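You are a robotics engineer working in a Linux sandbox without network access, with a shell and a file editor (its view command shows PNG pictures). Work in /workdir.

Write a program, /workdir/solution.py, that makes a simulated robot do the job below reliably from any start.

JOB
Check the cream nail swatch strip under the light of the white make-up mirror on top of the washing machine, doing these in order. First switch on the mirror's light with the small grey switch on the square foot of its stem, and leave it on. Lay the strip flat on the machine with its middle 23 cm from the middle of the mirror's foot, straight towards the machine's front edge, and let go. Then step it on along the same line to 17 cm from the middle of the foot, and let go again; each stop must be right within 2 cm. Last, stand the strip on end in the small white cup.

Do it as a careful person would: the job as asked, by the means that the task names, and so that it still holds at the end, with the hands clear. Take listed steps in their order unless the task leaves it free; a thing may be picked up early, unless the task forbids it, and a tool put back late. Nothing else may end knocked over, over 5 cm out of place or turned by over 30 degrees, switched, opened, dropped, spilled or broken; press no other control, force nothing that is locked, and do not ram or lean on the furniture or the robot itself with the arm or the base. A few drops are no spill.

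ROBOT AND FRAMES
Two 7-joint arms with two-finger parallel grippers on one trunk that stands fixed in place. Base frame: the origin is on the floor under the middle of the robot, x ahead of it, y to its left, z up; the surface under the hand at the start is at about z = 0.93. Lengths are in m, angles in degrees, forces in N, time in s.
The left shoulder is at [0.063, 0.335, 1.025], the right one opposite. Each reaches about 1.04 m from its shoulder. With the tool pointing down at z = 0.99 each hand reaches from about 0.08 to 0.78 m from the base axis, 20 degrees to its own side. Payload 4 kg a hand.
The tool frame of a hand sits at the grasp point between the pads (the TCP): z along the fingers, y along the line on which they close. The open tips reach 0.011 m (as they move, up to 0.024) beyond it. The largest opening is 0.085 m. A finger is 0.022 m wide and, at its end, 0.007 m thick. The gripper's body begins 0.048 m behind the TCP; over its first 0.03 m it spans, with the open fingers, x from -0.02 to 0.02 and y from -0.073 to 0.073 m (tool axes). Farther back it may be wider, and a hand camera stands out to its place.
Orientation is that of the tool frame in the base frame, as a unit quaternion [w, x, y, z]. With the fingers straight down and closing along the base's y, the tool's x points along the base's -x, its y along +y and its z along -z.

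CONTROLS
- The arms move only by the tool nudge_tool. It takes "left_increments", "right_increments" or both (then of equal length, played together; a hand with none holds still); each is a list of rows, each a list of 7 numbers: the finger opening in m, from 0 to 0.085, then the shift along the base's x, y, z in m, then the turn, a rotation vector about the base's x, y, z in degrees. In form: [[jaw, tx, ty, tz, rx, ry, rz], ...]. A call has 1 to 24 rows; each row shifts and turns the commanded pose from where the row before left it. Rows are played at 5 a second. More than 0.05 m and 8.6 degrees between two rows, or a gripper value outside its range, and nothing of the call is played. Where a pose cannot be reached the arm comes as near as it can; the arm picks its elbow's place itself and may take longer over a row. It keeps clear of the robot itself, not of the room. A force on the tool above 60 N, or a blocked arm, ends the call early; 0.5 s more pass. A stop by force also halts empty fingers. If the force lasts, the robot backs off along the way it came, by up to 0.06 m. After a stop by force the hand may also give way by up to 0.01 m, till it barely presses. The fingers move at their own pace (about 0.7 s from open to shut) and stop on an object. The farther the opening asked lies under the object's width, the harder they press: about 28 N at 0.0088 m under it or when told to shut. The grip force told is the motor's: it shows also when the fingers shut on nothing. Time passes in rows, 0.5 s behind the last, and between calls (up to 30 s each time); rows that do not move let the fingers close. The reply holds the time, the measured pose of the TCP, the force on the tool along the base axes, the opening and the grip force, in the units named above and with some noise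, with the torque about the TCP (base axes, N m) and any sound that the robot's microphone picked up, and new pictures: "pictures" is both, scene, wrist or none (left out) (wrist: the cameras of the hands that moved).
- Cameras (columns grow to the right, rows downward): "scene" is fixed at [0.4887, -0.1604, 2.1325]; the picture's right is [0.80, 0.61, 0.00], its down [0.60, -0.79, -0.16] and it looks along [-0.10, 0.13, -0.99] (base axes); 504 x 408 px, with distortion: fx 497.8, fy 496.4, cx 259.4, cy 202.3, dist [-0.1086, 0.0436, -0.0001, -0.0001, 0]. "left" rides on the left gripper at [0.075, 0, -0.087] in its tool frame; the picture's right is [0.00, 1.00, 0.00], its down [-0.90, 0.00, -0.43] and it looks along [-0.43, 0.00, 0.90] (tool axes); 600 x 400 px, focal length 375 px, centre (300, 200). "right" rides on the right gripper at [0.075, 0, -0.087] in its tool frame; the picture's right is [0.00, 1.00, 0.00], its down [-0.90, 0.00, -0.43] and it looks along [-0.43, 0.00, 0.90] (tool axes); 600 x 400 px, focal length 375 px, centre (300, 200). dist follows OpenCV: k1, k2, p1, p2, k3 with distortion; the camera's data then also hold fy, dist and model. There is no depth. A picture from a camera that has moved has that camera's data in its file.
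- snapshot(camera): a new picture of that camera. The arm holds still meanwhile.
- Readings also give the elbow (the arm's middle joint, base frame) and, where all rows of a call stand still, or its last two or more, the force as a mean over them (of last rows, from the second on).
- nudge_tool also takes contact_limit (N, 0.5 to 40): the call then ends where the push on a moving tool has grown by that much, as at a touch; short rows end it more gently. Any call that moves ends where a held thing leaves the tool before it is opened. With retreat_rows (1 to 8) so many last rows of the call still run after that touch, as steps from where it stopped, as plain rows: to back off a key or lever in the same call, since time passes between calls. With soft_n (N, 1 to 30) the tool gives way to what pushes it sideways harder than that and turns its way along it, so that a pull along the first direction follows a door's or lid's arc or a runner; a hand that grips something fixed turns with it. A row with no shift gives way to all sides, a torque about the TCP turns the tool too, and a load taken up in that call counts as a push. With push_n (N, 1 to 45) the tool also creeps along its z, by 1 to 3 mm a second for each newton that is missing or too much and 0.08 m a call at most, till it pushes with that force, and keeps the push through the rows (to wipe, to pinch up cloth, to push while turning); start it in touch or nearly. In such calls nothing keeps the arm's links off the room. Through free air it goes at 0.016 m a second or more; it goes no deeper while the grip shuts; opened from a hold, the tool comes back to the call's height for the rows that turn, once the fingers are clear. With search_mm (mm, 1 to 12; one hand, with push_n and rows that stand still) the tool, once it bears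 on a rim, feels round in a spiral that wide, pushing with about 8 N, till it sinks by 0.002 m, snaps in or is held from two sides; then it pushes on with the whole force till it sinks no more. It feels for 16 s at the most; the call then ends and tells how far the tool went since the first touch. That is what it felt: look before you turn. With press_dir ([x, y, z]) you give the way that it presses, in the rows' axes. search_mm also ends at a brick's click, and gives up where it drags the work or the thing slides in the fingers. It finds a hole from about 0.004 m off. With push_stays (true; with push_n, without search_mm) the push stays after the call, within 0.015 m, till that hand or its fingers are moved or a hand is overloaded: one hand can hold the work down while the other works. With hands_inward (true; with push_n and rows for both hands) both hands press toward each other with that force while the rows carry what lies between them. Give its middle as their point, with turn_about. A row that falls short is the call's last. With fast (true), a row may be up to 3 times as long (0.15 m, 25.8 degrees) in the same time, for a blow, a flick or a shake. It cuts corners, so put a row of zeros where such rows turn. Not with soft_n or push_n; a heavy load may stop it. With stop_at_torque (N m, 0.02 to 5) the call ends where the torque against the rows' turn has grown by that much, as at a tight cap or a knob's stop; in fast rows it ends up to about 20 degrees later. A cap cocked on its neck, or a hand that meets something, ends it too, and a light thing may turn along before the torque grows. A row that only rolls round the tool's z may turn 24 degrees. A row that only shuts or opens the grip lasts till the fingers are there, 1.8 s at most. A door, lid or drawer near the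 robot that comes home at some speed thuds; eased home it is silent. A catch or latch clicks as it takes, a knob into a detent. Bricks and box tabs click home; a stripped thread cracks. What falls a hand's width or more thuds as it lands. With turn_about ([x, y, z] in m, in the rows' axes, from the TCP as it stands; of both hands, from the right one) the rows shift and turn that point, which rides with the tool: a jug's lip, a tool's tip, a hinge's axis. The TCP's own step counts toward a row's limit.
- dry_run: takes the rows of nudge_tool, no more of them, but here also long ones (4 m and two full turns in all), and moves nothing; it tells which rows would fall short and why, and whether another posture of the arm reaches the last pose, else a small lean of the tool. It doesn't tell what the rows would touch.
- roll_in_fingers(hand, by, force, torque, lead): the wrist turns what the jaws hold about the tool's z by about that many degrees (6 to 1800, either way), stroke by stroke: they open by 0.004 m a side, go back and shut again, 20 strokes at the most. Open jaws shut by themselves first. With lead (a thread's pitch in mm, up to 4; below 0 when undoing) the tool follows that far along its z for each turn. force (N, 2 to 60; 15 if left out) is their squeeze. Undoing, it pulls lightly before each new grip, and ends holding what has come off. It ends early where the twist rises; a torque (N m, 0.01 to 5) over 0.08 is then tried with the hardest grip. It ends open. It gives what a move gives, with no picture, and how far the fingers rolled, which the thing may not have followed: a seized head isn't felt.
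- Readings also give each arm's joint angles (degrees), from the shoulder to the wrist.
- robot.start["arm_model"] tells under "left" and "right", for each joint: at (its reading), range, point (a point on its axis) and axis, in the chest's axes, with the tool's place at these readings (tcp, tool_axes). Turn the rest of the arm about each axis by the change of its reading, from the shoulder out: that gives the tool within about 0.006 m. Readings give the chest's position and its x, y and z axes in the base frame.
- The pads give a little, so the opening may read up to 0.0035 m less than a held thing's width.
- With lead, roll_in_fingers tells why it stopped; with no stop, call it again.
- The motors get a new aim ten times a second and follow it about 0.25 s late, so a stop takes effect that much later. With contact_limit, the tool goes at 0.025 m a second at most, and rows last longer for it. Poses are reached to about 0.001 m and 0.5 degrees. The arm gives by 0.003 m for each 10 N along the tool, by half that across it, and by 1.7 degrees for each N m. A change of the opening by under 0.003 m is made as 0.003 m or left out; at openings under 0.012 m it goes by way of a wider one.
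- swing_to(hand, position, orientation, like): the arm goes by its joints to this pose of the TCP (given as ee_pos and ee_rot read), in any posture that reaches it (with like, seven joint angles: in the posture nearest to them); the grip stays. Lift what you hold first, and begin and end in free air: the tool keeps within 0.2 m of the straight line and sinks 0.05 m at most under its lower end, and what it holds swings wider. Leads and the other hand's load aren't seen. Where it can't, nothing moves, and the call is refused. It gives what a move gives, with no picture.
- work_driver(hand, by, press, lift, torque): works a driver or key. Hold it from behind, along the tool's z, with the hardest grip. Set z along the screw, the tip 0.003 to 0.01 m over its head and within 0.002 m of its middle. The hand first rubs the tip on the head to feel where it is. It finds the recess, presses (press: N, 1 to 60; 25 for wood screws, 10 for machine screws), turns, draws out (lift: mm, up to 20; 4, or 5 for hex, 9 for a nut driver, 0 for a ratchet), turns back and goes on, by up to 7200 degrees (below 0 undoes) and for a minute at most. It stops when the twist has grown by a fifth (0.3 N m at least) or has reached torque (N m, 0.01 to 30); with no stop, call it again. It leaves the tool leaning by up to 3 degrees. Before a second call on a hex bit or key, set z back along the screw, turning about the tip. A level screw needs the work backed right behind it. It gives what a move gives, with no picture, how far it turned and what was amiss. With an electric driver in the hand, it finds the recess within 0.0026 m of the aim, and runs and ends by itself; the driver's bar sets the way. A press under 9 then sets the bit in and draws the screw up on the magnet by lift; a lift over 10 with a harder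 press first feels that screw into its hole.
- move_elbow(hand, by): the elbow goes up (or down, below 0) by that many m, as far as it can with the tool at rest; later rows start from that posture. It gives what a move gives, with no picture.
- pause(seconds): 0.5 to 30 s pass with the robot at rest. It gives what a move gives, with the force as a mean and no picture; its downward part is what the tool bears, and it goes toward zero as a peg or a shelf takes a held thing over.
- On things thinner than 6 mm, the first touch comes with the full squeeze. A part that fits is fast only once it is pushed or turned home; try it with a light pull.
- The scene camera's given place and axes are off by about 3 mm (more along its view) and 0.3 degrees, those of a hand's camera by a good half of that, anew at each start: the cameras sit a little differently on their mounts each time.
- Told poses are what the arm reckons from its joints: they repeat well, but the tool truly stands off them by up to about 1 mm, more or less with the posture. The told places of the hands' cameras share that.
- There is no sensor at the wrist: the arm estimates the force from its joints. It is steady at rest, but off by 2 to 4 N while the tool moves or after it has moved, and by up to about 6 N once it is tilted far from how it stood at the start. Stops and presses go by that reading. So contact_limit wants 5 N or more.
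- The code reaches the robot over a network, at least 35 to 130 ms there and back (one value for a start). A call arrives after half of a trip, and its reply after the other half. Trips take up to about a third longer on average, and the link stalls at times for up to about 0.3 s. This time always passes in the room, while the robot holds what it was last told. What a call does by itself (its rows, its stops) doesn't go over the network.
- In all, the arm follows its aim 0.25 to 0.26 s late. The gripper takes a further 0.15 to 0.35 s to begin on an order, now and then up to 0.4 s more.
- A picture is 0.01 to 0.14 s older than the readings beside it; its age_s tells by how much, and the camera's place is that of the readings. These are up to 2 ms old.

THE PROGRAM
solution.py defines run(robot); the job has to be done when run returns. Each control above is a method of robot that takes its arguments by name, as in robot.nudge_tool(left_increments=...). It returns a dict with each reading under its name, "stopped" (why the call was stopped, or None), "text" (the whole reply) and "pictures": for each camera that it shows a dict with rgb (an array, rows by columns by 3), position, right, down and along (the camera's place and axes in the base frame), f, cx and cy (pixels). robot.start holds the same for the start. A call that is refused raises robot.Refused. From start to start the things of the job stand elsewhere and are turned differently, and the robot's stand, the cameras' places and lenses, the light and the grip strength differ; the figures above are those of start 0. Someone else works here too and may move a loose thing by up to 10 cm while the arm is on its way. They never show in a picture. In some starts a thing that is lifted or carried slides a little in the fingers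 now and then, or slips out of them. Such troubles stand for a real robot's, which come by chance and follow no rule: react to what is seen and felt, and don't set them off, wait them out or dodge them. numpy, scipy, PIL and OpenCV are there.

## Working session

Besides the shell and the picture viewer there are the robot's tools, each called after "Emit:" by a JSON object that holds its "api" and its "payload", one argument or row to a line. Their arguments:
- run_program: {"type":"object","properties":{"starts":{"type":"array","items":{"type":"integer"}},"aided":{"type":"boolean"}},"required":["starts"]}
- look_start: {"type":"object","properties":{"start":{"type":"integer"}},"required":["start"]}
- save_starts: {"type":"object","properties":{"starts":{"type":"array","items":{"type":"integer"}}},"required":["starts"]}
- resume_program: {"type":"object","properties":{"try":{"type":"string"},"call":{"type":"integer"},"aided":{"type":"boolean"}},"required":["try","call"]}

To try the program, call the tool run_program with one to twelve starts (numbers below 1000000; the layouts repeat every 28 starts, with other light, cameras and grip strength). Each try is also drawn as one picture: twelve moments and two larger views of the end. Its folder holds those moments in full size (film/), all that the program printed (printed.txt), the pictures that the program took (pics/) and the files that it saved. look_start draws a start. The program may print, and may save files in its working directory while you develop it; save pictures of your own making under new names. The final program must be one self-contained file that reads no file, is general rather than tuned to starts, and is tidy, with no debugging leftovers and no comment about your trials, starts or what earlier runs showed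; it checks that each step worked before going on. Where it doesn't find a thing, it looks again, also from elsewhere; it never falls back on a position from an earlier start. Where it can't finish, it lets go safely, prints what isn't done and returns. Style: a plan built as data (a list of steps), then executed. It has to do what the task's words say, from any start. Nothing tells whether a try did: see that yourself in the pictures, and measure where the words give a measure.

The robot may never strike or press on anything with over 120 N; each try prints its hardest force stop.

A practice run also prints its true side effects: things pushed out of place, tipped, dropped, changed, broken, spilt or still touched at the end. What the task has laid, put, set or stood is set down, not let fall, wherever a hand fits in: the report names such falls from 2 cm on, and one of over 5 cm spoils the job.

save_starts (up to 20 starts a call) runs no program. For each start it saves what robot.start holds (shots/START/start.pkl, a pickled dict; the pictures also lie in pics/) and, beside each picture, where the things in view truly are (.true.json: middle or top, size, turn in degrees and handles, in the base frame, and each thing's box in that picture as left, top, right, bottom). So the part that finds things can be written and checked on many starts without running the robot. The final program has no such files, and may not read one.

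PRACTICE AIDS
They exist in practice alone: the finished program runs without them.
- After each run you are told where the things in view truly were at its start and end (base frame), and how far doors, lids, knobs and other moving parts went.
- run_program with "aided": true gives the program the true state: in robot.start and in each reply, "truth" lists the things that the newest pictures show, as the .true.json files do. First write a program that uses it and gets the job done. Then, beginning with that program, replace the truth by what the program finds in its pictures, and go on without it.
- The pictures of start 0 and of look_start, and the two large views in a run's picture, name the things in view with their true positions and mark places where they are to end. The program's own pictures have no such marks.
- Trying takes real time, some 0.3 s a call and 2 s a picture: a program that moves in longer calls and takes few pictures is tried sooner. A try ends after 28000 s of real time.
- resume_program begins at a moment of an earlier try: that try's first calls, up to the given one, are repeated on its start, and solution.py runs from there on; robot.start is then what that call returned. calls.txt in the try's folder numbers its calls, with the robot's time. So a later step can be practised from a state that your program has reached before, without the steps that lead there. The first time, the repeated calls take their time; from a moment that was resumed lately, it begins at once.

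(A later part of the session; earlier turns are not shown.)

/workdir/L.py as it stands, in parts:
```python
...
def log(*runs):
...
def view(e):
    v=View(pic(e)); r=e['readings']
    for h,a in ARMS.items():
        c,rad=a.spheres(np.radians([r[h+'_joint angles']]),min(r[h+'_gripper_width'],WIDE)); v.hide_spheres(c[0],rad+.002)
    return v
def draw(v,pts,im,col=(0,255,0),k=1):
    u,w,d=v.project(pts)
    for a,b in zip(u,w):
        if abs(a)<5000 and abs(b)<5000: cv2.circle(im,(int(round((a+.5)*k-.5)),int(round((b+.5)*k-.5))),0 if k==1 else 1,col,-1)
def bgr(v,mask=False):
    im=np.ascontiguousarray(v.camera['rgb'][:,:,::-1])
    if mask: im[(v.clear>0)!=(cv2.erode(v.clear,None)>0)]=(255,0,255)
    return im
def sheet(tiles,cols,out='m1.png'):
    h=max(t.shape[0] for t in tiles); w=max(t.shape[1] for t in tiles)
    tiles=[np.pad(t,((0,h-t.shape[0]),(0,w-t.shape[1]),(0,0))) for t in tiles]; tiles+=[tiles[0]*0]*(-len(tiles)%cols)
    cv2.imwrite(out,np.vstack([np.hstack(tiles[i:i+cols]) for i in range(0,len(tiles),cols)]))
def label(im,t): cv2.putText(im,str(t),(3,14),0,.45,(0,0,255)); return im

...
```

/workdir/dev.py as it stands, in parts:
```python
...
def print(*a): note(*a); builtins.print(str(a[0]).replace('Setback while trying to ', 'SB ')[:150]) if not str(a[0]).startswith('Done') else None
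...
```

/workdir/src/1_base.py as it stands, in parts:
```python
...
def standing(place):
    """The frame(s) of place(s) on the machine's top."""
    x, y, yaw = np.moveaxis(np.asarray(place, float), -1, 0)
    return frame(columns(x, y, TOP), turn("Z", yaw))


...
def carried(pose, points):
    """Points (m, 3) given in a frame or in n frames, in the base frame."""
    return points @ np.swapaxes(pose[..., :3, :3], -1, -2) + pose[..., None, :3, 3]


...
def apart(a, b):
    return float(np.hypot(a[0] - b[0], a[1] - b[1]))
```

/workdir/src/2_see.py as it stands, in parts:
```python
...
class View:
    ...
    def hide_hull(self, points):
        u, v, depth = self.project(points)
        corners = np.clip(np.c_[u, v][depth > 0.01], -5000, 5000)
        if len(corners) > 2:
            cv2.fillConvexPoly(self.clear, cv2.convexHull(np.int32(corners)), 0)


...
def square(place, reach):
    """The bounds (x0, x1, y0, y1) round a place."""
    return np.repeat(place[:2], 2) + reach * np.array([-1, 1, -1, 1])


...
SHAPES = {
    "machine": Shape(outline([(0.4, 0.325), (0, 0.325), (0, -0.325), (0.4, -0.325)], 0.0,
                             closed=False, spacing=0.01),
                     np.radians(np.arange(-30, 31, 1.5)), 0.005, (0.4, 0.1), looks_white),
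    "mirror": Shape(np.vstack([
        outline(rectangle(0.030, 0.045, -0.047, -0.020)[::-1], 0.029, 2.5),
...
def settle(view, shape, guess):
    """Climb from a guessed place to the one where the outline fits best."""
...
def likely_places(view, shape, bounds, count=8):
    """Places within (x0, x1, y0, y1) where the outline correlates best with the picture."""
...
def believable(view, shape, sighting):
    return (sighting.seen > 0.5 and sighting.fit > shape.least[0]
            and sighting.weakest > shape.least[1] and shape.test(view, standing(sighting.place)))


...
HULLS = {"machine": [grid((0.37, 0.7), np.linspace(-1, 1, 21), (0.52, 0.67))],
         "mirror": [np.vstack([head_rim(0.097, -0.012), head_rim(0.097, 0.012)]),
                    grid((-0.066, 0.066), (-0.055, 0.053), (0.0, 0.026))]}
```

Emit:
{"api": "run_program", "payload": {
  "starts": [2,13,17,18,22,16],
  "aided": true
}}

```text
start 2: the program ran to its end; ended at 198 s after 91 calls; force stops 0; side effects: none; picture: runs/007_start2/film.png
truly, at the start (base frame, m): mirror light switch middle [0.716, 0.011, 0.958], turned to -0.0 degrees (shut 0.0, open 24.0); nail swatch middle [0.587, -0.238, 0.937], turned 90.0 degrees; washer top top [0.625, -0.075, 0.93], turned -90.0 degrees; rinsing cup middle [0.341, 0.082, 0.968], turned -164.0 degrees; make-up mirror head middle [0.679, 0.07, 1.13], turned to 0.0 degrees (shut 0.0, open 60.0); washer program dial middle [0.286, -0.07, 0.856], turned to -0.0 degrees (shut 0.0, open 315.0); washer power button middle [0.294, -0.255, 0.84], slid to -0.0 (shut 0.0, open 0.002); gel polish pot middle [0.532, -0.36, 0.939], turned 0.0 degrees; washer soap drawer middle [0.377, 0.141, 0.85], slid to 0.0 (shut 0.0, open 0.2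); washer start button middle [0.294, -0.36, 0.84], slid to -0.0 (shut 0.0, open 0.002); make-up mirror lid middle [0.649, 0.008, 0.956], turned to -0.0 degrees (shut 0.0, open 92.0); make-up mirror middle [0.679, 0.044, 1.03], turned 0.0 degrees
truly, at the end (base frame, m): mirror light switch middle [0.716, 0.013, 0.958], turned to 24.0 degrees (shut 0.0, open 24.0); nail swatch middle [0.339, 0.082, 0.989], turned 10.0 degrees; washer top top [0.625, -0.075, 0.93], turned -90.0 degrees; rinsing cup middle [0.341, 0.082, 0.968], turned -164.0 degrees; gel polish pot middle [0.532, -0.36, 0.939], turned 0.0 degrees; lint screen middle [0.45, -0.59, 0.954], turned 0.0 degrees; dryer water tank middle [0.368, -0.532, 0.848], slid to 0.0 (shut 0.0, open 0.2); water heater dial middle [0.435, 0.698, 0.96], turned to 90.0 degrees (shut 0.0, open 180.0); washer soap drawer middle [0.377, 0.141, 0.85], slid to 0.0 (shut 0.0, open 0.2); dryer program dial middle [0.286, -0.745, 0.856], turned to -0.0 degrees (shut 0.0, open 315.0)
truly, parts that move: mirror light switch turns from 0 (shut) to 24 (open) degrees: -0 at the start, -0 to 24 on the way, 24 at the end; make-up mirror head turns from 0 (shut) to 60 (open) degrees: 0 at the start, 0 to 0 on the way, 0 at the end; washer program dial turns from 0 (shut) to 315 (open) degrees: -0 at the start, -0 to -0 on the way, -0 at the end; washer power button slides from 0 (shut) to 2 (open) mm: -0 at the start, -0 to -0 on the way, -0 at the end; washer soap drawer slides from 0 (shut) to 200 (open) mm: 0 at the start, 0 to 0 on the way, 0 at the end; washer start button slides from 0 (shut) to 2 (open) mm: -0 at the start, -0 to -0 on the way, -0 at the end; make-up mirror lid turns from 0 (shut) to 92 (open) degrees: -0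 at the start, -0 to -0 on the way, -0 at the end; water heater dial turns from 0 (shut) to 180 (open) degrees: 90 at the start, 90 to 90 on the way, 90 at the end

start 13: the program ran to its end; ended at 45 s after 20 calls; force stops 0; side effects: none; picture: runs/007_start13/film.png
truly, at the start (base frame, m): mirror light switch middle [0.684, -0.096, 0.958], turned to -0.0 degrees (shut 0.0, open 24.0); nail swatch middle [0.633, -0.155, 0.937], turned 90.0 degrees; washer top top [0.675, -0.025, 0.93], turned -90.0 degrees; rinsing cup middle [0.436, 0.208, 0.968], turned 159.0 degrees; make-up mirror head middle [0.647, -0.037, 1.13], turned to 0.0 degrees (shut 0.0, open 60.0); washer power button middle [0.344, -0.205, 0.84], slid to -0.0 (shut 0.0, open 0.002); washer soap drawer middle [0.427, 0.191, 0.85], slid to 0.0 (shut 0.0, open 0.2); washer program dial middle [0.336, -0.02, 0.856], turned to -0.0 degrees (shut 0.0, open 315.0); make-up mirror lid middle [0.617, -0.099, 0.956], turned to -0.0 degrees (shut 0.0, open 92.0); washer start button middle [0.344, -0.31, 0.84], slid to -0.0 (shut 0.0, open 0.002); make-up mirror middle [0.647, -0.063, 1.03], turned 0.0 degrees
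truly, at the end (base frame, m): mirror light switch middle [0.683, -0.095, 0.958], turned to 24.0 degrees (shut 0.0, open 24.0); nail swatch middle [0.633, -0.155, 0.937], turned 90.0 degrees; washer top top [0.675, -0.025, 0.93], turned -90.0 degrees; rinsing cup middle [0.436, 0.208, 0.968], turned 159.0 degrees; lint screen middle [0.5, -0.54, 0.954], turned 0.0 degrees; dryer water tank middle [0.418, -0.482, 0.848], slid to 0.0 (shut 0.0, open 0.2); washer power button middle [0.344, -0.205, 0.84], slid to -0.0 (shut 0.0, open 0.002); lint ball middle [0.47, -0.7, 0.935], turned 150.0 degrees; washer soap drawer middle [0.427, 0.191, 0.85], slid to 0.0 (shut 0.0, open 0.2); lint ball middle [0.44, -0.74, 0.935], turned 0.0 degrees; dryer program dial middle [0.336, -0.695, 0.856], turned to -0.0 degrees (shut 0.0, open 315.0); water heater dial middle [0.485, 0.748, 0.96], turned to 90.0 degrees (shut 0.0, open 180.0)
truly, parts that move: mirror light switch turns from 0 (shut) to 24 (open) degrees: -0 at the start, -0 to 24 on the way, 24 at the end; make-up mirror head turns from 0 (shut) to 60 (open) degrees: 0 at the start, 0 to 0 on the way, 0 at the end; washer power button slides from 0 (shut) to 2 (open) mm: -0 at the start, -0 to -0 on the way, -0 at the end; washer soap drawer slides from 0 (shut) to 200 (open) mm: 0 at the start, 0 to 0 on the way, 0 at the end; washer program dial turns from 0 (shut) to 315 (open) degrees: -0 at the start, -0 to -0 on the way, -0 at the end; make-up mirror lid turns from 0 (shut) to 92 (open) degrees: -0 at the start, -0 to -0 on the way, -0 at the end; washer start button slides from 0 (shut) to 2 (open) mm: -0 at the start, -0 to -0 on the way, -0 at the end; water heater dial turns from 0 (shut) to 180 (open) degrees: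 90 at the start, 90 to 90 on the way, 90 at the end
SB lay the strip 23 cm from the mirror's foot: there is no way to the strip
SB lay the strip 23 cm from the mirror's foot: there is no way to the strip
SB lay the strip 23 cm from the mirror's foot: there is no way to the strip
SB lay the strip 23 cm from the mirror's foot: there is no way to the strip
SB lay the strip 23 cm from the mirror's foot: there is no way to the strip
SB lay the strip 23 cm from the mirror's foot: there is no way to the strip
Not done: lay the strip 23 cm from the mirror's foot; step the strip on to 17 cm from the mirror's foot; stand the strip on end in the cup

start 17: the program ran to its end; ended at 149 s after 70 calls; force stops 0; side effects: none; picture: runs/007_start17/film.png
truly, at the start (base frame, m): mirror light switch middle [0.739, -0.021, 0.958], turned to -0.0 degrees (shut 0.0, open 24.0); nail swatch middle [0.348, -0.25, 0.937], turned 90.0 degrees; washer top top [0.625, -0.025, 0.93], turned -90.0 degrees; rinsing cup middle [0.359, 0.081, 0.968], turned 112.0 degrees; washer soap drawer middle [0.377, 0.191, 0.85], slid to 0.0 (shut 0.0, open 0.2); make-up mirror head middle [0.702, 0.038, 1.13], turned to 0.0 degrees (shut 0.0, open 60.0); gel polish pot middle [0.521, -0.31, 0.939], turned 0.0 degrees; washer program dial middle [0.286, -0.02, 0.856], turned to -0.0 degrees (shut 0.0, open 315.0); washer power button middle [0.294, -0.205, 0.84], slid to -0.0 (shut 0.0, open 0.002); washer start button middle [0.294, -0.31, 0.84], slid to -0.0 (shut 0.0, open 0.002); make-up mirror lid middle [0.672, -0.024, 0.956], turned to -0.0 degrees (shut 0.0, open 92.0); make-up mirror middle [0.702, 0.012, 1.03], turned 0.0 degrees
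truly, at the end (base frame, m): mirror light switch middle [0.739, -0.019, 0.958], turned to 24.0 degrees (shut 0.0, open 24.0); nail swatch middle [0.36, 0.083, 0.989], turned 9.0 degrees; washer top top [0.625, -0.025, 0.93], turned -90.0 degrees; rinsing cup middle [0.359, 0.081, 0.968], turned 112.0 degrees; lint screen middle [0.45, -0.54, 0.954], turned 0.0 degrees; gel polish pot middle [0.521, -0.31, 0.939], turned 0.0 degrees; dryer water tank middle [0.368, -0.482, 0.848], slid to 0.0 (shut 0.0, open 0.2); washer soap drawer middle [0.377, 0.191, 0.85], slid to 0.0 (shut 0.0, open 0.2); dryer program dial middle [0.286, -0.695, 0.856], turned to -0.0 degrees (shut 0.0, open 315.0)
truly, parts that move: mirror light switch turns from 0 (shut) to 24 (open) degrees: -0 at the start, -0 to 24 on the way, 24 at the end; washer soap drawer slides from 0 (shut) to 200 (open) mm: 0 at the start, 0 to 0 on the way, 0 at the end; make-up mirror head turns from 0 (shut) to 60 (open) degrees: 0 at the start, 0 to 0 on the way, 0 at the end; washer program dial turns from 0 (shut) to 315 (open) degrees: -0 at the start, -0 to -0 on the way, -0 at the end; washer power button slides from 0 (shut) to 2 (open) mm: -0 at the start, -0 to -0 on the way, -0 at the end; washer start button slides from 0 (shut) to 2 (open) mm: -0 at the start, -0 to -0 on the way, -0 at the end; make-up mirror lid turns from 0 (shut) to 92 (open) degrees: -0 at the start, -0 to -0 on the way, -0 at the end; dryer water tank slides from 0 (shut) to 200 (open) mm: 0 at the start, 0 to 0 on the way, 0 at the end

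start 18: the program ran to its end; ended at 160 s after 72 calls; force stops 0; side effects: none; picture: runs/007_start18/film.png
truly, at the start (base frame, m): mirror light switch middle [0.793, -0.038, 0.958], turned to -0.0 degrees (shut 0.0, open 24.0); nail swatch middle [0.578, -0.234, 0.937], turned 90.0 degrees; washer top top [0.675, -0.025, 0.93], turned -90.0 degrees; rinsing cup middle [0.378, -0.024, 0.968], turned 135.0 degrees; washer power button middle [0.344, -0.205, 0.84], slid to -0.0 (shut 0.0, open 0.002); washer program dial middle [0.336, -0.02, 0.856], turned to -0.0 degrees (shut 0.0, open 315.0); washer start button middle [0.344, -0.31, 0.84], slid to -0.0 (shut 0.0, open 0.002); washer soap drawer middle [0.427, 0.191, 0.85], slid to 0.0 (shut 0.0, open 0.2); make-up mirror head middle [0.756, 0.021, 1.13], turned to 0.0 degrees (shut 0.0, open 60.0); gel polish pot middle [0.667, -0.31, 0.939], turned 0.0 degrees
truly, at the end (base frame, m): mirror light switch middle [0.793, -0.036, 0.958], turned to 24.0 degrees (shut 0.0, open 24.0); nail swatch middle [0.381, -0.023, 0.989], turned 151.0 degrees; washer top top [0.675, -0.025, 0.93], turned -90.0 degrees; rinsing cup middle [0.378, -0.024, 0.968], turned 135.0 degrees; lint screen middle [0.5, -0.54, 0.954], turned 0.0 degrees; dryer water tank middle [0.418, -0.482, 0.848], slid to 0.0 (shut 0.0, open 0.2); lint ball middle [0.47, -0.7, 0.935], turned 150.0 degrees; washer soap drawer middle [0.427, 0.191, 0.85], slid to 0.0 (shut 0.0, open 0.2); lint ball middle [0.44, -0.74, 0.935], turned 0.0 degrees; dryer program dial middle [0.336, -0.695, 0.856], turned to -0.0 degrees (shut 0.0, open 315.0); water heater dial middle [0.485, 0.748, 0.96], turned to 90.0 degrees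 (shut 0.0, open 180.0); gel polish pot middle [0.667, -0.31, 0.939], turned 0.0 degrees; lint ball middle [0.57, -0.73, 0.935], turned 100.0 degrees
truly, parts that move: mirror light switch turns from 0 (shut) to 24 (open) degrees: -0 at the start, -0 to 24 on the way, 24 at the end; washer power button slides from 0 (shut) to 2 (open) mm: -0 at the start, -0 to -0 on the way, -0 at the end; washer program dial turns from 0 (shut) to 315 (open) degrees: -0 at the start, -0 to -0 on the way, -0 at the end; washer start button slides from 0 (shut) to 2 (open) mm: -0 at the start, -0 to -0 on the way, -0 at the end; washer soap drawer slides from 0 (shut) to 200 (open) mm: 0 at the start, 0 to 0 on the way, 0 at the end; make-up mirror head turns from 0 (shut) to 60 (open) degrees: 0 at the start, 0 to 0 on the way, 0 at the end; water heater dial turns from 0 (shut) to 180 (open) degrees: 90 at the start, 90 to 90 on the way, 90 at the end; dryer water tank slides from 0 (shut) to 200 (open) mm: 0 at the start, 0 to 0 on the way, 0 at the end

start 22: the program ran to its end; ended at 163 s after 78 calls; force stops 0; side effects: none; picture: runs/007_start22/film.png
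truly, at the start (base frame, m): mirror light switch middle [0.663, 0.075, 0.958], turned to -0.0 degrees (shut 0.0, open 24.0); nail swatch middle [0.361, -0.307, 0.937], turned 90.0 degrees; washer top top [0.625, -0.025, 0.93], turned -90.0 degrees; rinsing cup middle [0.608, 0.228, 0.968], turned -113.0 degrees; make-up mirror head middle [0.626, 0.134, 1.13], turned to 0.0 degrees (shut 0.0, open 60.0); washer soap drawer middle [0.377, 0.191, 0.85], slid to 0.0 (shut 0.0, open 0.2); make-up mirror lid middle [0.596, 0.072, 0.956], turned to -0.0 degrees (shut 0.0, open 92.0); washer program dial middle [0.286, -0.02, 0.856], turned to -0.0 degrees (shut 0.0, open 315.0); gel polish pot middle [0.57, -0.233, 0.939], turned 0.0 degrees; make-up mirror middle [0.626, 0.108, 1.03], turned 0.0 degrees; washer power button middle [0.294, -0.205, 0.84], slid to -0.0 (shut 0.0, open 0.002); washer start button middle [0.294, -0.31, 0.84], slid to -0.0 (shut 0.0, open 0.002)
truly, at the end (base frame, m): mirror light switch middle [0.663, 0.076, 0.958], turned to 24.0 degrees (shut 0.0, open 24.0); nail swatch middle [0.61, 0.226, 0.989], turned -130.0 degrees; washer top top [0.625, -0.025, 0.93], turned -90.0 degrees; rinsing cup middle [0.608, 0.228, 0.968], turned -113.0 degrees; lint screen middle [0.45, -0.54, 0.954], turned 0.0 degrees; dryer water tank middle [0.368, -0.482, 0.848], slid to 0.0 (shut 0.0, open 0.2); lint ball middle [0.42, -0.7, 0.935], turned 150.0 degrees; gel polish pot middle [0.57, -0.233, 0.939], turned 0.0 degrees; washer soap drawer middle [0.377, 0.191, 0.85], slid to 0.0 (shut 0.0, open 0.2); lint ball middle [0.39, -0.74, 0.935], turned 0.0 degrees; dryer program dial middle [0.286, -0.695, 0.856], turned to -0.0 degrees (shut 0.0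, open 315.0); make-up mirror head middle [0.626, 0.134, 1.13], turned to 0.0 degrees (shut 0.0, open 60.0); lint ball middle [0.52, -0.73, 0.935], turned 100.0 degrees; lint ball middle [0.45, -0.78, 0.935], turned 50.0 degrees
truly, parts that move: mirror light switch turns from 0 (shut) to 24 (open) degrees: -0 at the start, -0 to 24 on the way, 24 at the end; make-up mirror head turns from 0 (shut) to 60 (open) degrees: 0 at the start, 0 to 0 on the way, 0 at the end; washer soap drawer slides from 0 (shut) to 200 (open) mm: 0 at the start, 0 to 0 on the way, 0 at the end; make-up mirror lid turns from 0 (shut) to 92 (open) degrees: -0 at the start, -0 to -0 on the way, -0 at the end; washer program dial turns from 0 (shut) to 315 (open) degrees: -0 at the start, -0 to -0 on the way, -0 at the end; washer power button slides from 0 (shut) to 2 (open) mm: -0 at the start, -0 to -0 on the way, -0 at the end; washer start button slides from 0 (shut) to 2 (open) mm: -0 at the start, -0 to -0 on the way, -0 at the end; dryer water tank slides from 0 (shut) to 200 (open) mm: 0 at the start, 0 to 0 on the way, 0 at the end

start 16: the program ran to its end; ended at 154 s after 72 calls; force stops 0; side effects: none; picture: runs/007_start16/film.png
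truly, at the start (base frame, m): mirror light switch middle [0.766, 0.051, 0.958], turned to -0.0 degrees (shut 0.0, open 24.0); nail swatch middle [0.502, -0.14, 0.937], turned 90.0 degrees; washer top top [0.675, -0.025, 0.93], turned -90.0 degrees; rinsing cup middle [0.786, 0.27, 0.968], turned 167.0 degrees; washer program dial middle [0.336, -0.02, 0.856], turned to -0.0 degrees (shut 0.0, open 315.0); washer soap drawer middle [0.427, 0.191, 0.85], slid to 0.0 (shut 0.0, open 0.2); washer power button middle [0.344, -0.205, 0.84], slid to -0.0 (shut 0.0, open 0.002); make-up mirror head middle [0.729, 0.11, 1.13], turned to 0.0 degrees (shut 0.0, open 60.0); make-up mirror lid middle [0.699, 0.048, 0.956], turned to -0.0 degrees (shut 0.0, open 92.0); washer start button middle [0.344, -0.31, 0.84], slid to -0.0 (shut 0.0, open 0.002)
truly, at the end (base frame, m): mirror light switch middle [0.766, 0.053, 0.958], turned to 24.0 degrees (shut 0.0, open 24.0); nail swatch middle [0.786, 0.271, 0.989], turned -111.0 degrees; washer top top [0.675, -0.025, 0.93], turned -90.0 degrees; rinsing cup middle [0.786, 0.27, 0.968], turned 167.0 degrees; lint screen middle [0.5, -0.54, 0.954], turned 0.0 degrees; dryer water tank middle [0.418, -0.482, 0.848], slid to 0.0 (shut 0.0, open 0.2); washer soap drawer middle [0.427, 0.191, 0.85], slid to 0.0 (shut 0.0, open 0.2); dryer program dial middle [0.336, -0.695, 0.856], turned to -0.0 degrees (shut 0.0, open 315.0)
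truly, parts that move: mirror light switch turns from 0 (shut) to 24 (open) degrees: -0 at the start, -0 to 24 on the way, 24 at the end; washer program dial turns from 0 (shut) to 315 (open) degrees: -0 at the start, -0 to -0 on the way, -0 at the end; washer soap drawer slides from 0 (shut) to 200 (open) mm: 0 at the start, 0 to 0 on the way, 0 at the end; washer power button slides from 0 (shut) to 2 (open) mm: -0 at the start, -0 to -0 on the way, -0 at the end; make-up mirror head turns from 0 (shut) to 60 (open) degrees: 0 at the start, 0 to 0 on the way, 0 at the end; make-up mirror lid turns from 0 (shut) to 92 (open) degrees: -0 at the start, -0 to -0 on the way, -0 at the end; washer start button slides from 0 (shut) to 2 (open) mm: -0 at the start, -0 to -0 on the way, -0 at the end; dryer water tank slides from 0 (shut) to 200 (open) mm: 0 at the start, 0 to 0 on the way, 0 at the end
```

```bash
cd /workdir && cat > tr.py <<'E'
import sys,glob,re
from L import *
# changes of the truth between pictures, in short
for run in sys.argv[1:]:
  last=None
  for e in log(run):
    if last is None or e['start']!=last['start']: print('\n'+e['start'],end=': '); P={}
    for k,v in e['truth'].items():
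        if k in P and np.linalg.norm(P[k][:2]-v[:2])>.004 and (k!='strip' or (e['held'] is None and 'lose' )):
            if k!='strip' or (v[2]<.94 and 'stop' not in e['places']) or (v[2]<.94 and apart(v,e['places']['stop'])>.01): print(f"[{e['n']} {e['stack'][-4]} {k} moved {((v-P[k])[:2]*1000).round()}]",end=' ')
        P[k]=v
    last=e
print()
E
export OMP_NUM_THREADS=1; python tr.py 7; grep -h "lower\|lit\|sees_strip" runs/007_start2/dev.txt runs/007_start22/dev.txt; grep -h "found" runs/007_start*/dev.txt | sort | uniq -c | sort -k3,3 | awk '{print $3,$4,$5,$6,$7}' | tr '\n' ';'; grep choose runs/007_*/dev.txt | cut -c 10-150
```

```text
13: 
16: 
17: 
18: 
2: 
22: [18 approach strip moved [72. 14.]] 
  -> inspect 0.2s mirror [0.679 0.045] 0.0 e[0. 0.] lit False
  -> lower 0.0s 0.0
  -> inspect 0.2s mirror [0.679 0.045] 0.0 e[0. 0.] lit True
  -> lower 0.0s 0.0
  -> lower 0.0s 0.0
  -> lower 0.0s 0.0
  -> lower 0.0s 0.0
  -> lower 0.0s 0.0
  -> lower 0.0s 0.0
  -> lower 0.0s 0.0
  -> lower 0.0s 0.005
  -> sees_strip_in_cup 0.1s True
  -> sees_strip_in_cup 0.0s True
  -> inspect 0.2s mirror [0.626 0.109] 0.0 e[0. 0.] lit False
  -> lower 0.0s 0.0
  -> inspect 0.2s mirror [0.626 0.108] 0.0 e[0. 0.] lit True
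  -> lower 0.0s 0.0
  -> lower 0.0s 0.0
  -> lower 0.0s 0.0
  -> lower 0.0s 0.0
  -> lower 0.0s 0.0
  -> lower 0.0s 0.0
  -> sees_strip_in_cup 0.0s False
  -> sees_strip_in_cup 0.0s True
cup [ 0. -0.7] ;cup [ 3.1 -3.2] ;cup [-0. -0.6]  ;cup [-0.4 2.5]  ;cup [-0.7 4.5]  ;cup [-0.8 -0.7]  ;cup [-0.9 4.5]  ;cup [-1.2 0.3]  ;cup [-1.5 0. ] ;cup [0.3 0. ] ;cup [2.2 2. ] ;cup [-0.5 2.9]  ;cup [-0.8 4.7]  ;cup [-1.5 5.7]  ;cup [-0.3 2.7]  ;cup [-1.3 0. ] ;cup None   ;mirror [ 1.5 -2.2] ;mirror [ 1.5 -3. ];mirror [ 1.9 -3.1] ;mirror [ 3.2 -0.8] ;mirror [ 3.7 -1.5] ;mirror [ 75.7 -74. ];mirror [-0. -1.2]  ;mirror [-0.2 1.2]  ;mirror [-0.2 -1.2]  ;mirror [-0.2 -1.3]  ;mirror [-0.3 -1. ] ;mirror [-0.3 -1.1]  ;mirror [-0.6 7.6]  ;mirror [-0.8 -1.5]  ;mirror [-1. 3.7]  ;mirror [-1. 8.3]  ;mirror [-1. -1.5]  ;mirror [-1.2 8.3]  ;mirror [-1.3 8.5]  ;mirror [-1.3 8.7]  ;mirror [-1.4 2. ] ;mirror [-1.5 1.8]  ;mirror [-1.5 8.5]  ;mirror [-1.6 6.4]  ;mirror [-2. 6.5]  ;mirror [-2.2 1.7]  ;mirror [-3. 0.3]  ;mirror [-3.3 0.3]  ;mirror [-3.4 0.2]  ;mirror [-4. -0.]  ;mirror [1. 2.3]  ;mirror [1.1 4.3]  ;mirror [1.5 4. ] ;mirror [1.5 4.3]  ;mirror [2. 4.5]  ;mirror [3.1 3.2]  ;mirror [ 1.8 -3. ];mirror [-1.3 6. ] ;mirror [-2.5 6.5]  ;mirror [1.3 4.3]  ;mirror [1.5 4.5]  ;mirror [ 1.7 -3. ];mirror [-3.2 0.3]  ;pot [ 2.4 -2.3] ;pot [-1.4 0.1]  ;pot [-1.5 0.3]  ;pot [-8.2 1.1]  ;pot [-8.2 1.3]  ;pot [0.5 4.1]  ;pot [0.6 4.1]  ;pot [5. 9.3]  ;pot [5.1 9.4]  ;pot [5.1 9.3]  ;pot [-1.4 0.3]  ;pot [0.4 3.9]  ;pot [1.1 4.8]  ;strip [ 0.1 -0. ];strip [ 0.5 -2.2] ;strip [ 0.5 -2.5] ;strip [ 0.8 -0. ];strip [ 0.8 -2. ];strip [ 0.8 -2.2] ;strip [ 0.8 -2.4] ;strip [ 1. -2.2] ;strip [ 1. -2.7] ;strip [ 1.1 -0. ];strip [ 1.3 -0. ];strip [ 1.5 -0.2] ;strip [ 1.5 -3.7] ;strip [ 1.6 -3.5] ;strip [ 2.3 -3. ];strip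 [-0. 2.1]  ;strip [-0. -0.1]  ;strip [-0.2 -0.4]  ;strip [-0.2 -0.7]  ;strip [-0.4 -2. ] ;strip [-0.5 0.3]  ;strip [-0.5 0.5]  ;strip [-0.5 -0.2]  ;strip [-1. 0.3]  ;strip [-1. 4.8]  ;strip [-1. -0.]  ;strip [-1. -2.]  ;strip [-1.4 -2.2]  ;strip [-1.5 0.3]  ;strip [-1.5 2.2]  ;strip [-1.7 0.5]  ;strip [-1.7 2. ] ;strip [-1.7 2.3]  ;strip [-1.7 4.3]  ;strip [-2. 2.9]  ;strip [-2.9 2.8]  ;strip [-26.7 0.5]  ;strip [-27.7 -2. ] ;strip [-28.9 2. ] ;strip [-3.2 -0. ] ;strip [-3.3 -0. ] ;strip [-3.3 -0.4]  ;strip [-3.7 -0.3]  ;strip [0.5 0.6]  ;strip [1. 0.1]  ;strip [1.1 0.3]  ;strip [1.6 0.5]  ;strip [3.8 3.3]  ;strip [3.8 3.5]  ;strip [32.3 2.8]  ;strip [33.5 2.3]  ;strip [35.6 1.3]  ;strip [7.2 6. ] ;strip [-3.7 -0.2]  ;strip None   ;start13/dev.txt:  -> choose 1.6s (np.float64(0.26931196920190725), 'right', array([[1.0472, 0.8727]]))
start13/dev.txt:  -> choose 0.7s (np.float64(inf), 'left', array([[ 0.    , -0.2618,  0.    ,  0.    ]]))
start13/dev.txt:  -> choose 0.8s (np.float64(inf), 'left', array([[ 0.    , -0.2618,  0.    ,  0.    ]]))
start13/dev.txt:  -> choose 0.8s (np.float64(inf), 'left', array([[ 0.    , -0.2618,  0.    ,  0.    ]]))
start13/dev.txt:  -> choose 0.8s (np.float64(inf), 'left', array([[ 0.    , -0.2618,  0.    ,  0.    ]]))
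start13/dev.txt:  -> choose 0.8s (np.float64(inf), 'left', array([[ 0.    , -0.2618,  0.    ,  0.    ]]))
start13/dev.txt:  -> choose 0.8s (np.float64(inf), 'left', array([[ 0.    , -0.2618,  0.    ,  0.    ]]))
start16/dev.txt:  -> choose 2.0s (np.float64(0.2611280880612972), 'right', array([[1.0472, 0.8727]]))
start16/dev.txt:  -> choose 3.3s (np.float64(0.29541253759159875), 'right', array([[0.    , 0.2618, 0.    , 0.    ]]))
start16/dev.txt:  -> choose 2.9s (np.float64(0.49116012013492516), 'left', array([[ 0.    ,  0.5236, -0.02  ,  0.    ]]))
start16/dev.txt:  -> choose 2.8s (np.float64(0.6262745240256583), 'left', array([[ 0.    ,  0.8378, -0.039 , -0.3491, -3.1416, -0.05  ]]))
start16/dev.txt:  -> choose 2.8s (np.float64(0.6262745240256583), 'left', array([[ 0.    ,  0.8378, -0.039 , -0.3491, -3.1416, -0.05  ]]))
start16/dev.txt:  -> choose 0.6s (np.float64(0.48120964280141554), 'left', array([[-0.3491, -3.1416, -0.05  ]]))
start17/dev.txt:  -> choose 1.8s (np.float64(0.26262908337994456), 'right', array([[1.0472, 0.8727]]))
start17/dev.txt:  -> choose 2.3s (np.float64(0.6019986745138929), 'right', array([[ 0.  ,  0.  , -0.02,  0.  ]]))
start17/dev.txt:  -> choose 3.0s (np.float64(0.8769205755133057), 'right', array([[0.    , 0.5236, 0.    , 0.    ]]))
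start17/dev.txt:  -> choose 2.6s (np.float64(1.0764518274561916), 'right', array([[ 0.    ,  0.5236, -0.039 ,  1.7453,  3.1416, -0.05  ]]))
start17/dev.txt:  -> choose 2.6s (np.float64(1.0764518274561916), 'right', array([[ 0.    ,  0.5236, -0.039 ,  1.7453,  3.1416, -0.05  ]]))
start17/dev.txt:  -> choose 0.5s (np.float64(0.30418367591288586), 'right', array([[ 1.7453,  3.1416, -0.05  ]]))
start18/dev.txt:  -> choose 1.8s (np.float64(0.2660793842309661), 'right', array([[1.0472, 0.8727]]))
start18/dev.txt:  -> choose 2.6s (np.float64(0.2633075530430415), 'right', array([[0.    , 0.2618, 0.    , 0.    ]]))
start18/dev.txt:  -> choose 2.5s (np.float64(1.1356687112663444), 'left', array([[0.    , 0.5236, 0.    , 0.    ]]))
start18/dev.txt:  -> choose 2.1s (np.float64(1.0606249132853447), 'left', array([[ 0.    ,  0.5236, -0.039 , -2.0944, -3.1416,  0.05  ]]))
start18/dev.txt:  -> choose 2.1s (np.float64(1.0606249132853447), 'left', array([[ 0.    ,  0.5236, -0.039 , -2.0944, -3.1416,  0.05  ]]))
start18/dev.txt:  -> choose 0.5s (np.float64(0.29875462677062953), 'left', array([[-2.0944, -3.1416,  0.05  ]]))
start2/dev.txt:  -> choose 1.8s (np.float64(0.2622822098137385), 'right', array([[1.0472, 0.8727]]))
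start2/dev.txt:  -> choose 2.2s (np.float64(0.8792034491750036), 'right', array([[0.    , 0.2618, 0.02  , 0.    ]]))
start2/dev.txt:  -> choose 2.3s (np.float64(1.9379881020354204), 'left', array([[-3.1416,  0.    ,  0.02  , -3.1416]]))
start2/dev.txt:  -> choose 0.3s (np.float64(inf), 'left', array([[ 0.    ,  0.5236, -0.039 , -2.0944, -3.1416, -0.05  ]]))
start2/dev.txt:  -> choose 3.0s (np.float64(1.1184823482890525), 'right', array([[ 0.    ,  0.6981, -0.039 ,  1.7453,  3.1416, -0.05  ]]))
start2/dev.txt:  -> choose 1.7s (np.float64(0.7644802889856291), 'right', array([[ 0.    ,  0.5236, -0.02  ,  0.    ]]))
start2/dev.txt:  -> choose 2.8s (np.float64(0.9536523703157677), 'right', array([[ 0.    ,  0.6981, -0.039 ,  1.7453,  3.1416, -0.05  ]]))
start2/dev.txt:  -> choose 0.6s (np.float64(0.25842836384264495), 'right', array([[ 1.7453,  3.1416, -0.05  ]]))
start22/dev.txt:  -> choose 1.9s (np.float64(0.26701327004637976), 'right', array([[1.0472, 0.8727]]))
start22/dev.txt:  -> choose 2.1s (np.float64(0.6124232599644299), 'right', array([[ 0.  ,  0.  , -0.02,  0.  ]]))
start22/dev.txt:  -> choose 2.3s (np.float64(0.2181652061987381), 'right', array([[0.    , 0.2618, 0.    , 0.    ]]))
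start22/dev.txt:  -> choose 3.0s (np.float64(0.5831558619551169), 'left', array([[ 0.    ,  0.5236, -0.02  ,  0.    ]]))
start22/dev.txt:  -> choose 3.0s (np.float64(1.3085154555501723), 'left', array([[ 0.    ,  0.6981, -0.039 , -0.6981, -3.1416, -0.05  ]]))
start22/dev.txt:  -> choose 2.9s (np.float64(1.3085154555501723), 'left', array([[ 0.    ,  0.6981, -0.039 , -0.6981, -3.1416, -0.05  ]]))
start22/dev.txt:  -> choose 0.5s (np.float64(0.6533148783664549), 'left', array([[-0.6981, -3.1416, -0.05  ]]))
```

```bash
cd /workdir && cat p1.py; cat tab2.py | head -30
```

```text
import sys,pickle,time
from lib import *
from geo import truth
import json
np.set_printoptions(precision=2,suppress=True,linewidth=200)
def world(s):
    T=truth(s); P=dict(machine=np.r_[T['top']-[.315,0],0],mirror=np.r_[T['mirror'],0],strip=np.r_[T['strip'],0],cup=np.r_[T['cup'],0]); return P
def solids(P): return [(n,s._replace(pose=standing(P[n])@s.pose)) for n in SOLIDS if n in P for s in SOLIDS[n]]+[('pole',POLE)]
st=pickle.load(open('shots/0/start.pkl','rb')); A={h:Arm(st,h) for h in HANDS}
def stance_of(arm,q):
    T=arm.forward(q[None])[0][0]; a,b,c=Rotation.from_matrix(T[:3,:3]).as_euler('ZYZ'); return np.r_[T[:3,3],a,np.pi-b,wrapped(c-np.pi)]
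def reach(arm,q,S):
    S0=stance_of(arm,q); q=q[None]
    for p in tool_pose(path(S0,S,np.zeros(3),.02,.1)): q,m=arm.follow(q,p[None])
    return q[0]
def evaluate(park,layouts,verbose=True):
    tot=[]
    for s in layouts:
        P=world(s); S=solids(P); line=f'{s:2d}'; row=[]
        for name,route,opts,mod in (('press',press_route,PRESS_OPTIONS,{}),('lay',lay_route,LAY_OPTIONS,dict(goal=P['mirror']-[.23,0,0])),
              ('step',lay_route,LAY_OPTIONS,dict(strip=P['mirror']-[.23,0,0],goal=P['mirror']-[.17,0,0])),('cup',cup_route,CUP_OPTIONS,dict(strip=P['mirror']-[.17,0,0]))):
            t=time.time(); legs=route({**P,**mod},opts); R={}
            for h in HANDS: R[h]=try_route(A[h],S,park[h],stance_of(A[h],park[h]),legs,np.zeros(len(opts)))
            h=min(R,key=lambda h:R[h].min()); i=R[h].argmin(); row.append(R[h][i])
            line+=f' | {name} {h[0]} {R["left"].min():.2f}/{R["right"].min():.2f} n{np.isfinite(R[h]).sum()} {opts[i]} {time.time()-t:.0f}s'
        if verbose: print(line,flush=True)
        tot.append(row)
    return np.array(tot)
if __name__=='__main__':
    park={}
    for h,sg in(('left',1),('right',-1)):
        q=reach(A[h],np.radians([10,15,0,80,0,70,-10]),np.r_[.33,sg*.42,1.15,np.radians([-sg*10,15,0])]); park[h]=q
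        print(h,np.degrees(q),stance_of(A[h],q),A[h].forward(q[None])[1][0,3])
    evaluate(park,range(int(sys.argv[1]),int(sys.argv[2])))
import json,pickle,glob,sys
import numpy as np
for s in range(int(sys.argv[1]),int(sys.argv[2])):
    T={}
    for c in ['scene','left','right']:
        for t in json.load(open(f'shots/{s}/pics/000_{c}.true.json'))['things']: T[t['name']]=t
    g=lambda n,k='centre':T.get(n,{}).get(k)
    print(s,'sw',g('mirror light switch'),g('mirror light switch','axis'),'strip',g('nail swatch')[:2],g('nail swatch','yaw'),'cup',g('rinsing cup')[:2],'pot',(g('gel polish pot') or [None])[:2],'top',g('washer top','top'), [n for n in T if not any(k in n for k in ['washer','mirror','swatch','cup','pot','dryer','lint'])])
```

```bash
cd /workdir && cat > e3.py <<'E'
from L import *
import sys
np.set_printoptions(precision=2,suppress=True,linewidth=220)
tiles=[]; st={}
def target(e):
    if e['camera']=='scene' or 'inspect' not in e['stack']: return None
    if e['held'] is not None: return 'cup'
    return 'mirror' if ('switch_on' in e['stack'] or 'stop' in e['stack']) else 'strip'
if __name__=='__main__':
  only=sys.argv[1]
  for e in log(*sys.argv[2:]):
    name=target(e)
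    if name is None or only not in (name,'all') or name not in e['truth']: continue
    v=view(e); t=e['truth'][name]; sh=SHAPES[name]
    if name!='mirror' and 'mirror' in e['places']:
        for pts in HULLS['mirror']: v.hide_hull(carried(standing(e['places']['mirror']),pts))
    S=[settle(v,sh,p) for p in likely_places(v,sh,square(e['places'][name],.13))]
    good=[s for s in S if apart(s.place,t)<.006]; bad=[s for s in S if apart(s.place,t)>=.006 and believable(v,sh,s)]
    g=max(good,key=lambda s:s.fit,default=None); b=max(bad,key=lambda s:s.fit+s.weakest/2,default=None)
    f=lambda s:'-' if s is None else f"{((s.place[:2]-t[:2])*1000).round(1)} {np.degrees(s.place[2]):.1f} fit {s.fit:.2f} w {s.weakest:.2f} seen {s.seen:.2f} {believable(v,sh,s)}"
    ok=g is not None and believable(v,sh,g) and (b is None or b.fit+b.weakest/2<g.fit+g.weakest/2-.1)
    if g: st.setdefault(name,[]).append([g.fit,g.weakest,g.seen,apart(g.place,t)*1000,b.fit if b else 0])
    if not ok:
        print(e['id'],name,f(g),'|',f(b)); im=bgr(v,True)
        for s,c in((g,(0,255,0)),(b,(0,0,255))):
            if s: draw(v,carried(standing(s.place),sh.edges[:,:3]),im,c)
        tiles.append(label(im,e['id']))
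  for k,a in st.items(): print(k,len(a),'fit, weakest, seen, err, false\n',np.percentile(a,[0,5,50,95,100],axis=0))
  if tiles: sheet(tiles[:12],3)
E
export OMP_NUM_THREADS=1; python e3.py all 7
```

```text
7/16:18 strip [-1.2  2. ] 0.2 fit 0.66 w 0.50 seen 1.00 False | [-28.8   2. ] 179.4 fit 0.42 w 0.17 seen 0.80 True
7/16:28 strip [-1.7  2.3] 0.6 fit 0.63 w 0.02 seen 1.00 False | [32.3  2.8] 1.5 fit 0.41 w 0.13 seen 1.00 True
7/16:63 cup [-0.3 -0.8] 0.0 fit 0.64 w 0.20 seen 0.91 False | -
7/17:15 strip [-3.7  2.3] 0.4 fit 0.50 w 0.25 seen 1.00 False | -
7/17:18 strip [-1.   2.6] -0.2 fit 0.75 w 0.64 seen 1.00 False | -
7/17:52 strip [-1.9  2.6] -180.0 fit 0.60 w 0.47 seen 1.00 False | [33.5  2.3] -0.9 fit 0.36 w 0.30 seen 0.89 True
7/17:59 cup [0.7 4.3] 0.0 fit 0.74 w 0.89 seen 0.50 False | -
7/17:61 cup [0.5 4.5] 0.0 fit 0.72 w 0.86 seen 0.50 False | -
7/18:5 mirror [ 2.2 -3. ] -0.2 fit 0.51 w 0.10 seen 0.92 False | [ 75.7 -74. ] 176.2 fit 0.31 w 0.13 seen 0.95 True
7/18:18 strip [-0.2 -1.9] 0.0 fit 0.76 w 0.36 seen 1.00 False | [-27.7  -2. ] -180.2 fit 0.49 w 0.17 seen 0.82 True
7/18:28 strip [ 1.5 -1.9] -180.6 fit 0.51 w 0.01 seen 1.00 False | -
7/18:63 cup [2.3 3.2] 0.0 fit 0.67 w 0.83 seen 0.47 False | -
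7/2:38 strip [-1.7  0.3] -0.6 fit 0.74 w 0.53 seen 1.00 False | -
7/2:82 cup - | -
7/22:15 strip [1.3 0.6] -0.2 fit 0.81 w 0.75 seen 1.00 False | -
7/22:24 strip [1.5 0.8] 0.0 fit 0.75 w 0.38 seen 1.00 False | [-26.7   0.5] -180.0 fit 0.48 w 0.18 seen 0.85 True
7/22:34 strip [1.8 0.4] 0.7 fit 0.71 w 0.61 seen 1.00 False | [35.6  1.3] 2.6 fit 0.42 w 0.12 seen 1.00 True
7/22:67 cup [-3.9  0.2] 0.0 fit 0.60 w 0.76 seen 0.47 False | -
7/22:69 cup [-4.  0.] 0.0 fit 0.34 w 0.63 seen 0.31 False | -
mirror 12 fit, weakest, seen, err, false
 [[0.51 0.1  0.9  1.18 0.  ]
 [0.51 0.14 0.9  1.82 0.  ]
 [0.59 0.35 0.91 3.03 0.33]
 [0.65 0.48 0.93 4.51 0.36]
 [0.66 0.53 0.93 4.87 0.36]]
strip 45 fit, weakest, seen, err, false
 [[0.5  0.01 0.55 0.08 0.  ]
 [0.58 0.27 0.99 0.5  0.  ]
 [0.81 0.75 1.   1.83 0.38]
 [0.84 0.8  1.   3.73 0.49]
 [0.86 0.81 1.   4.37 0.54]]
cup 9 fit, weakest, seen, err, false
 [[0.34 0.2  0.31 0.33 0.  ]
 [0.45 0.37 0.37 0.52 0.  ]
 [0.72 0.83 0.5  3.88 0.  ]
 [0.86 0.89 0.91 4.49 0.  ]
 [0.9  0.89 0.91 4.56 0.  ]]
```

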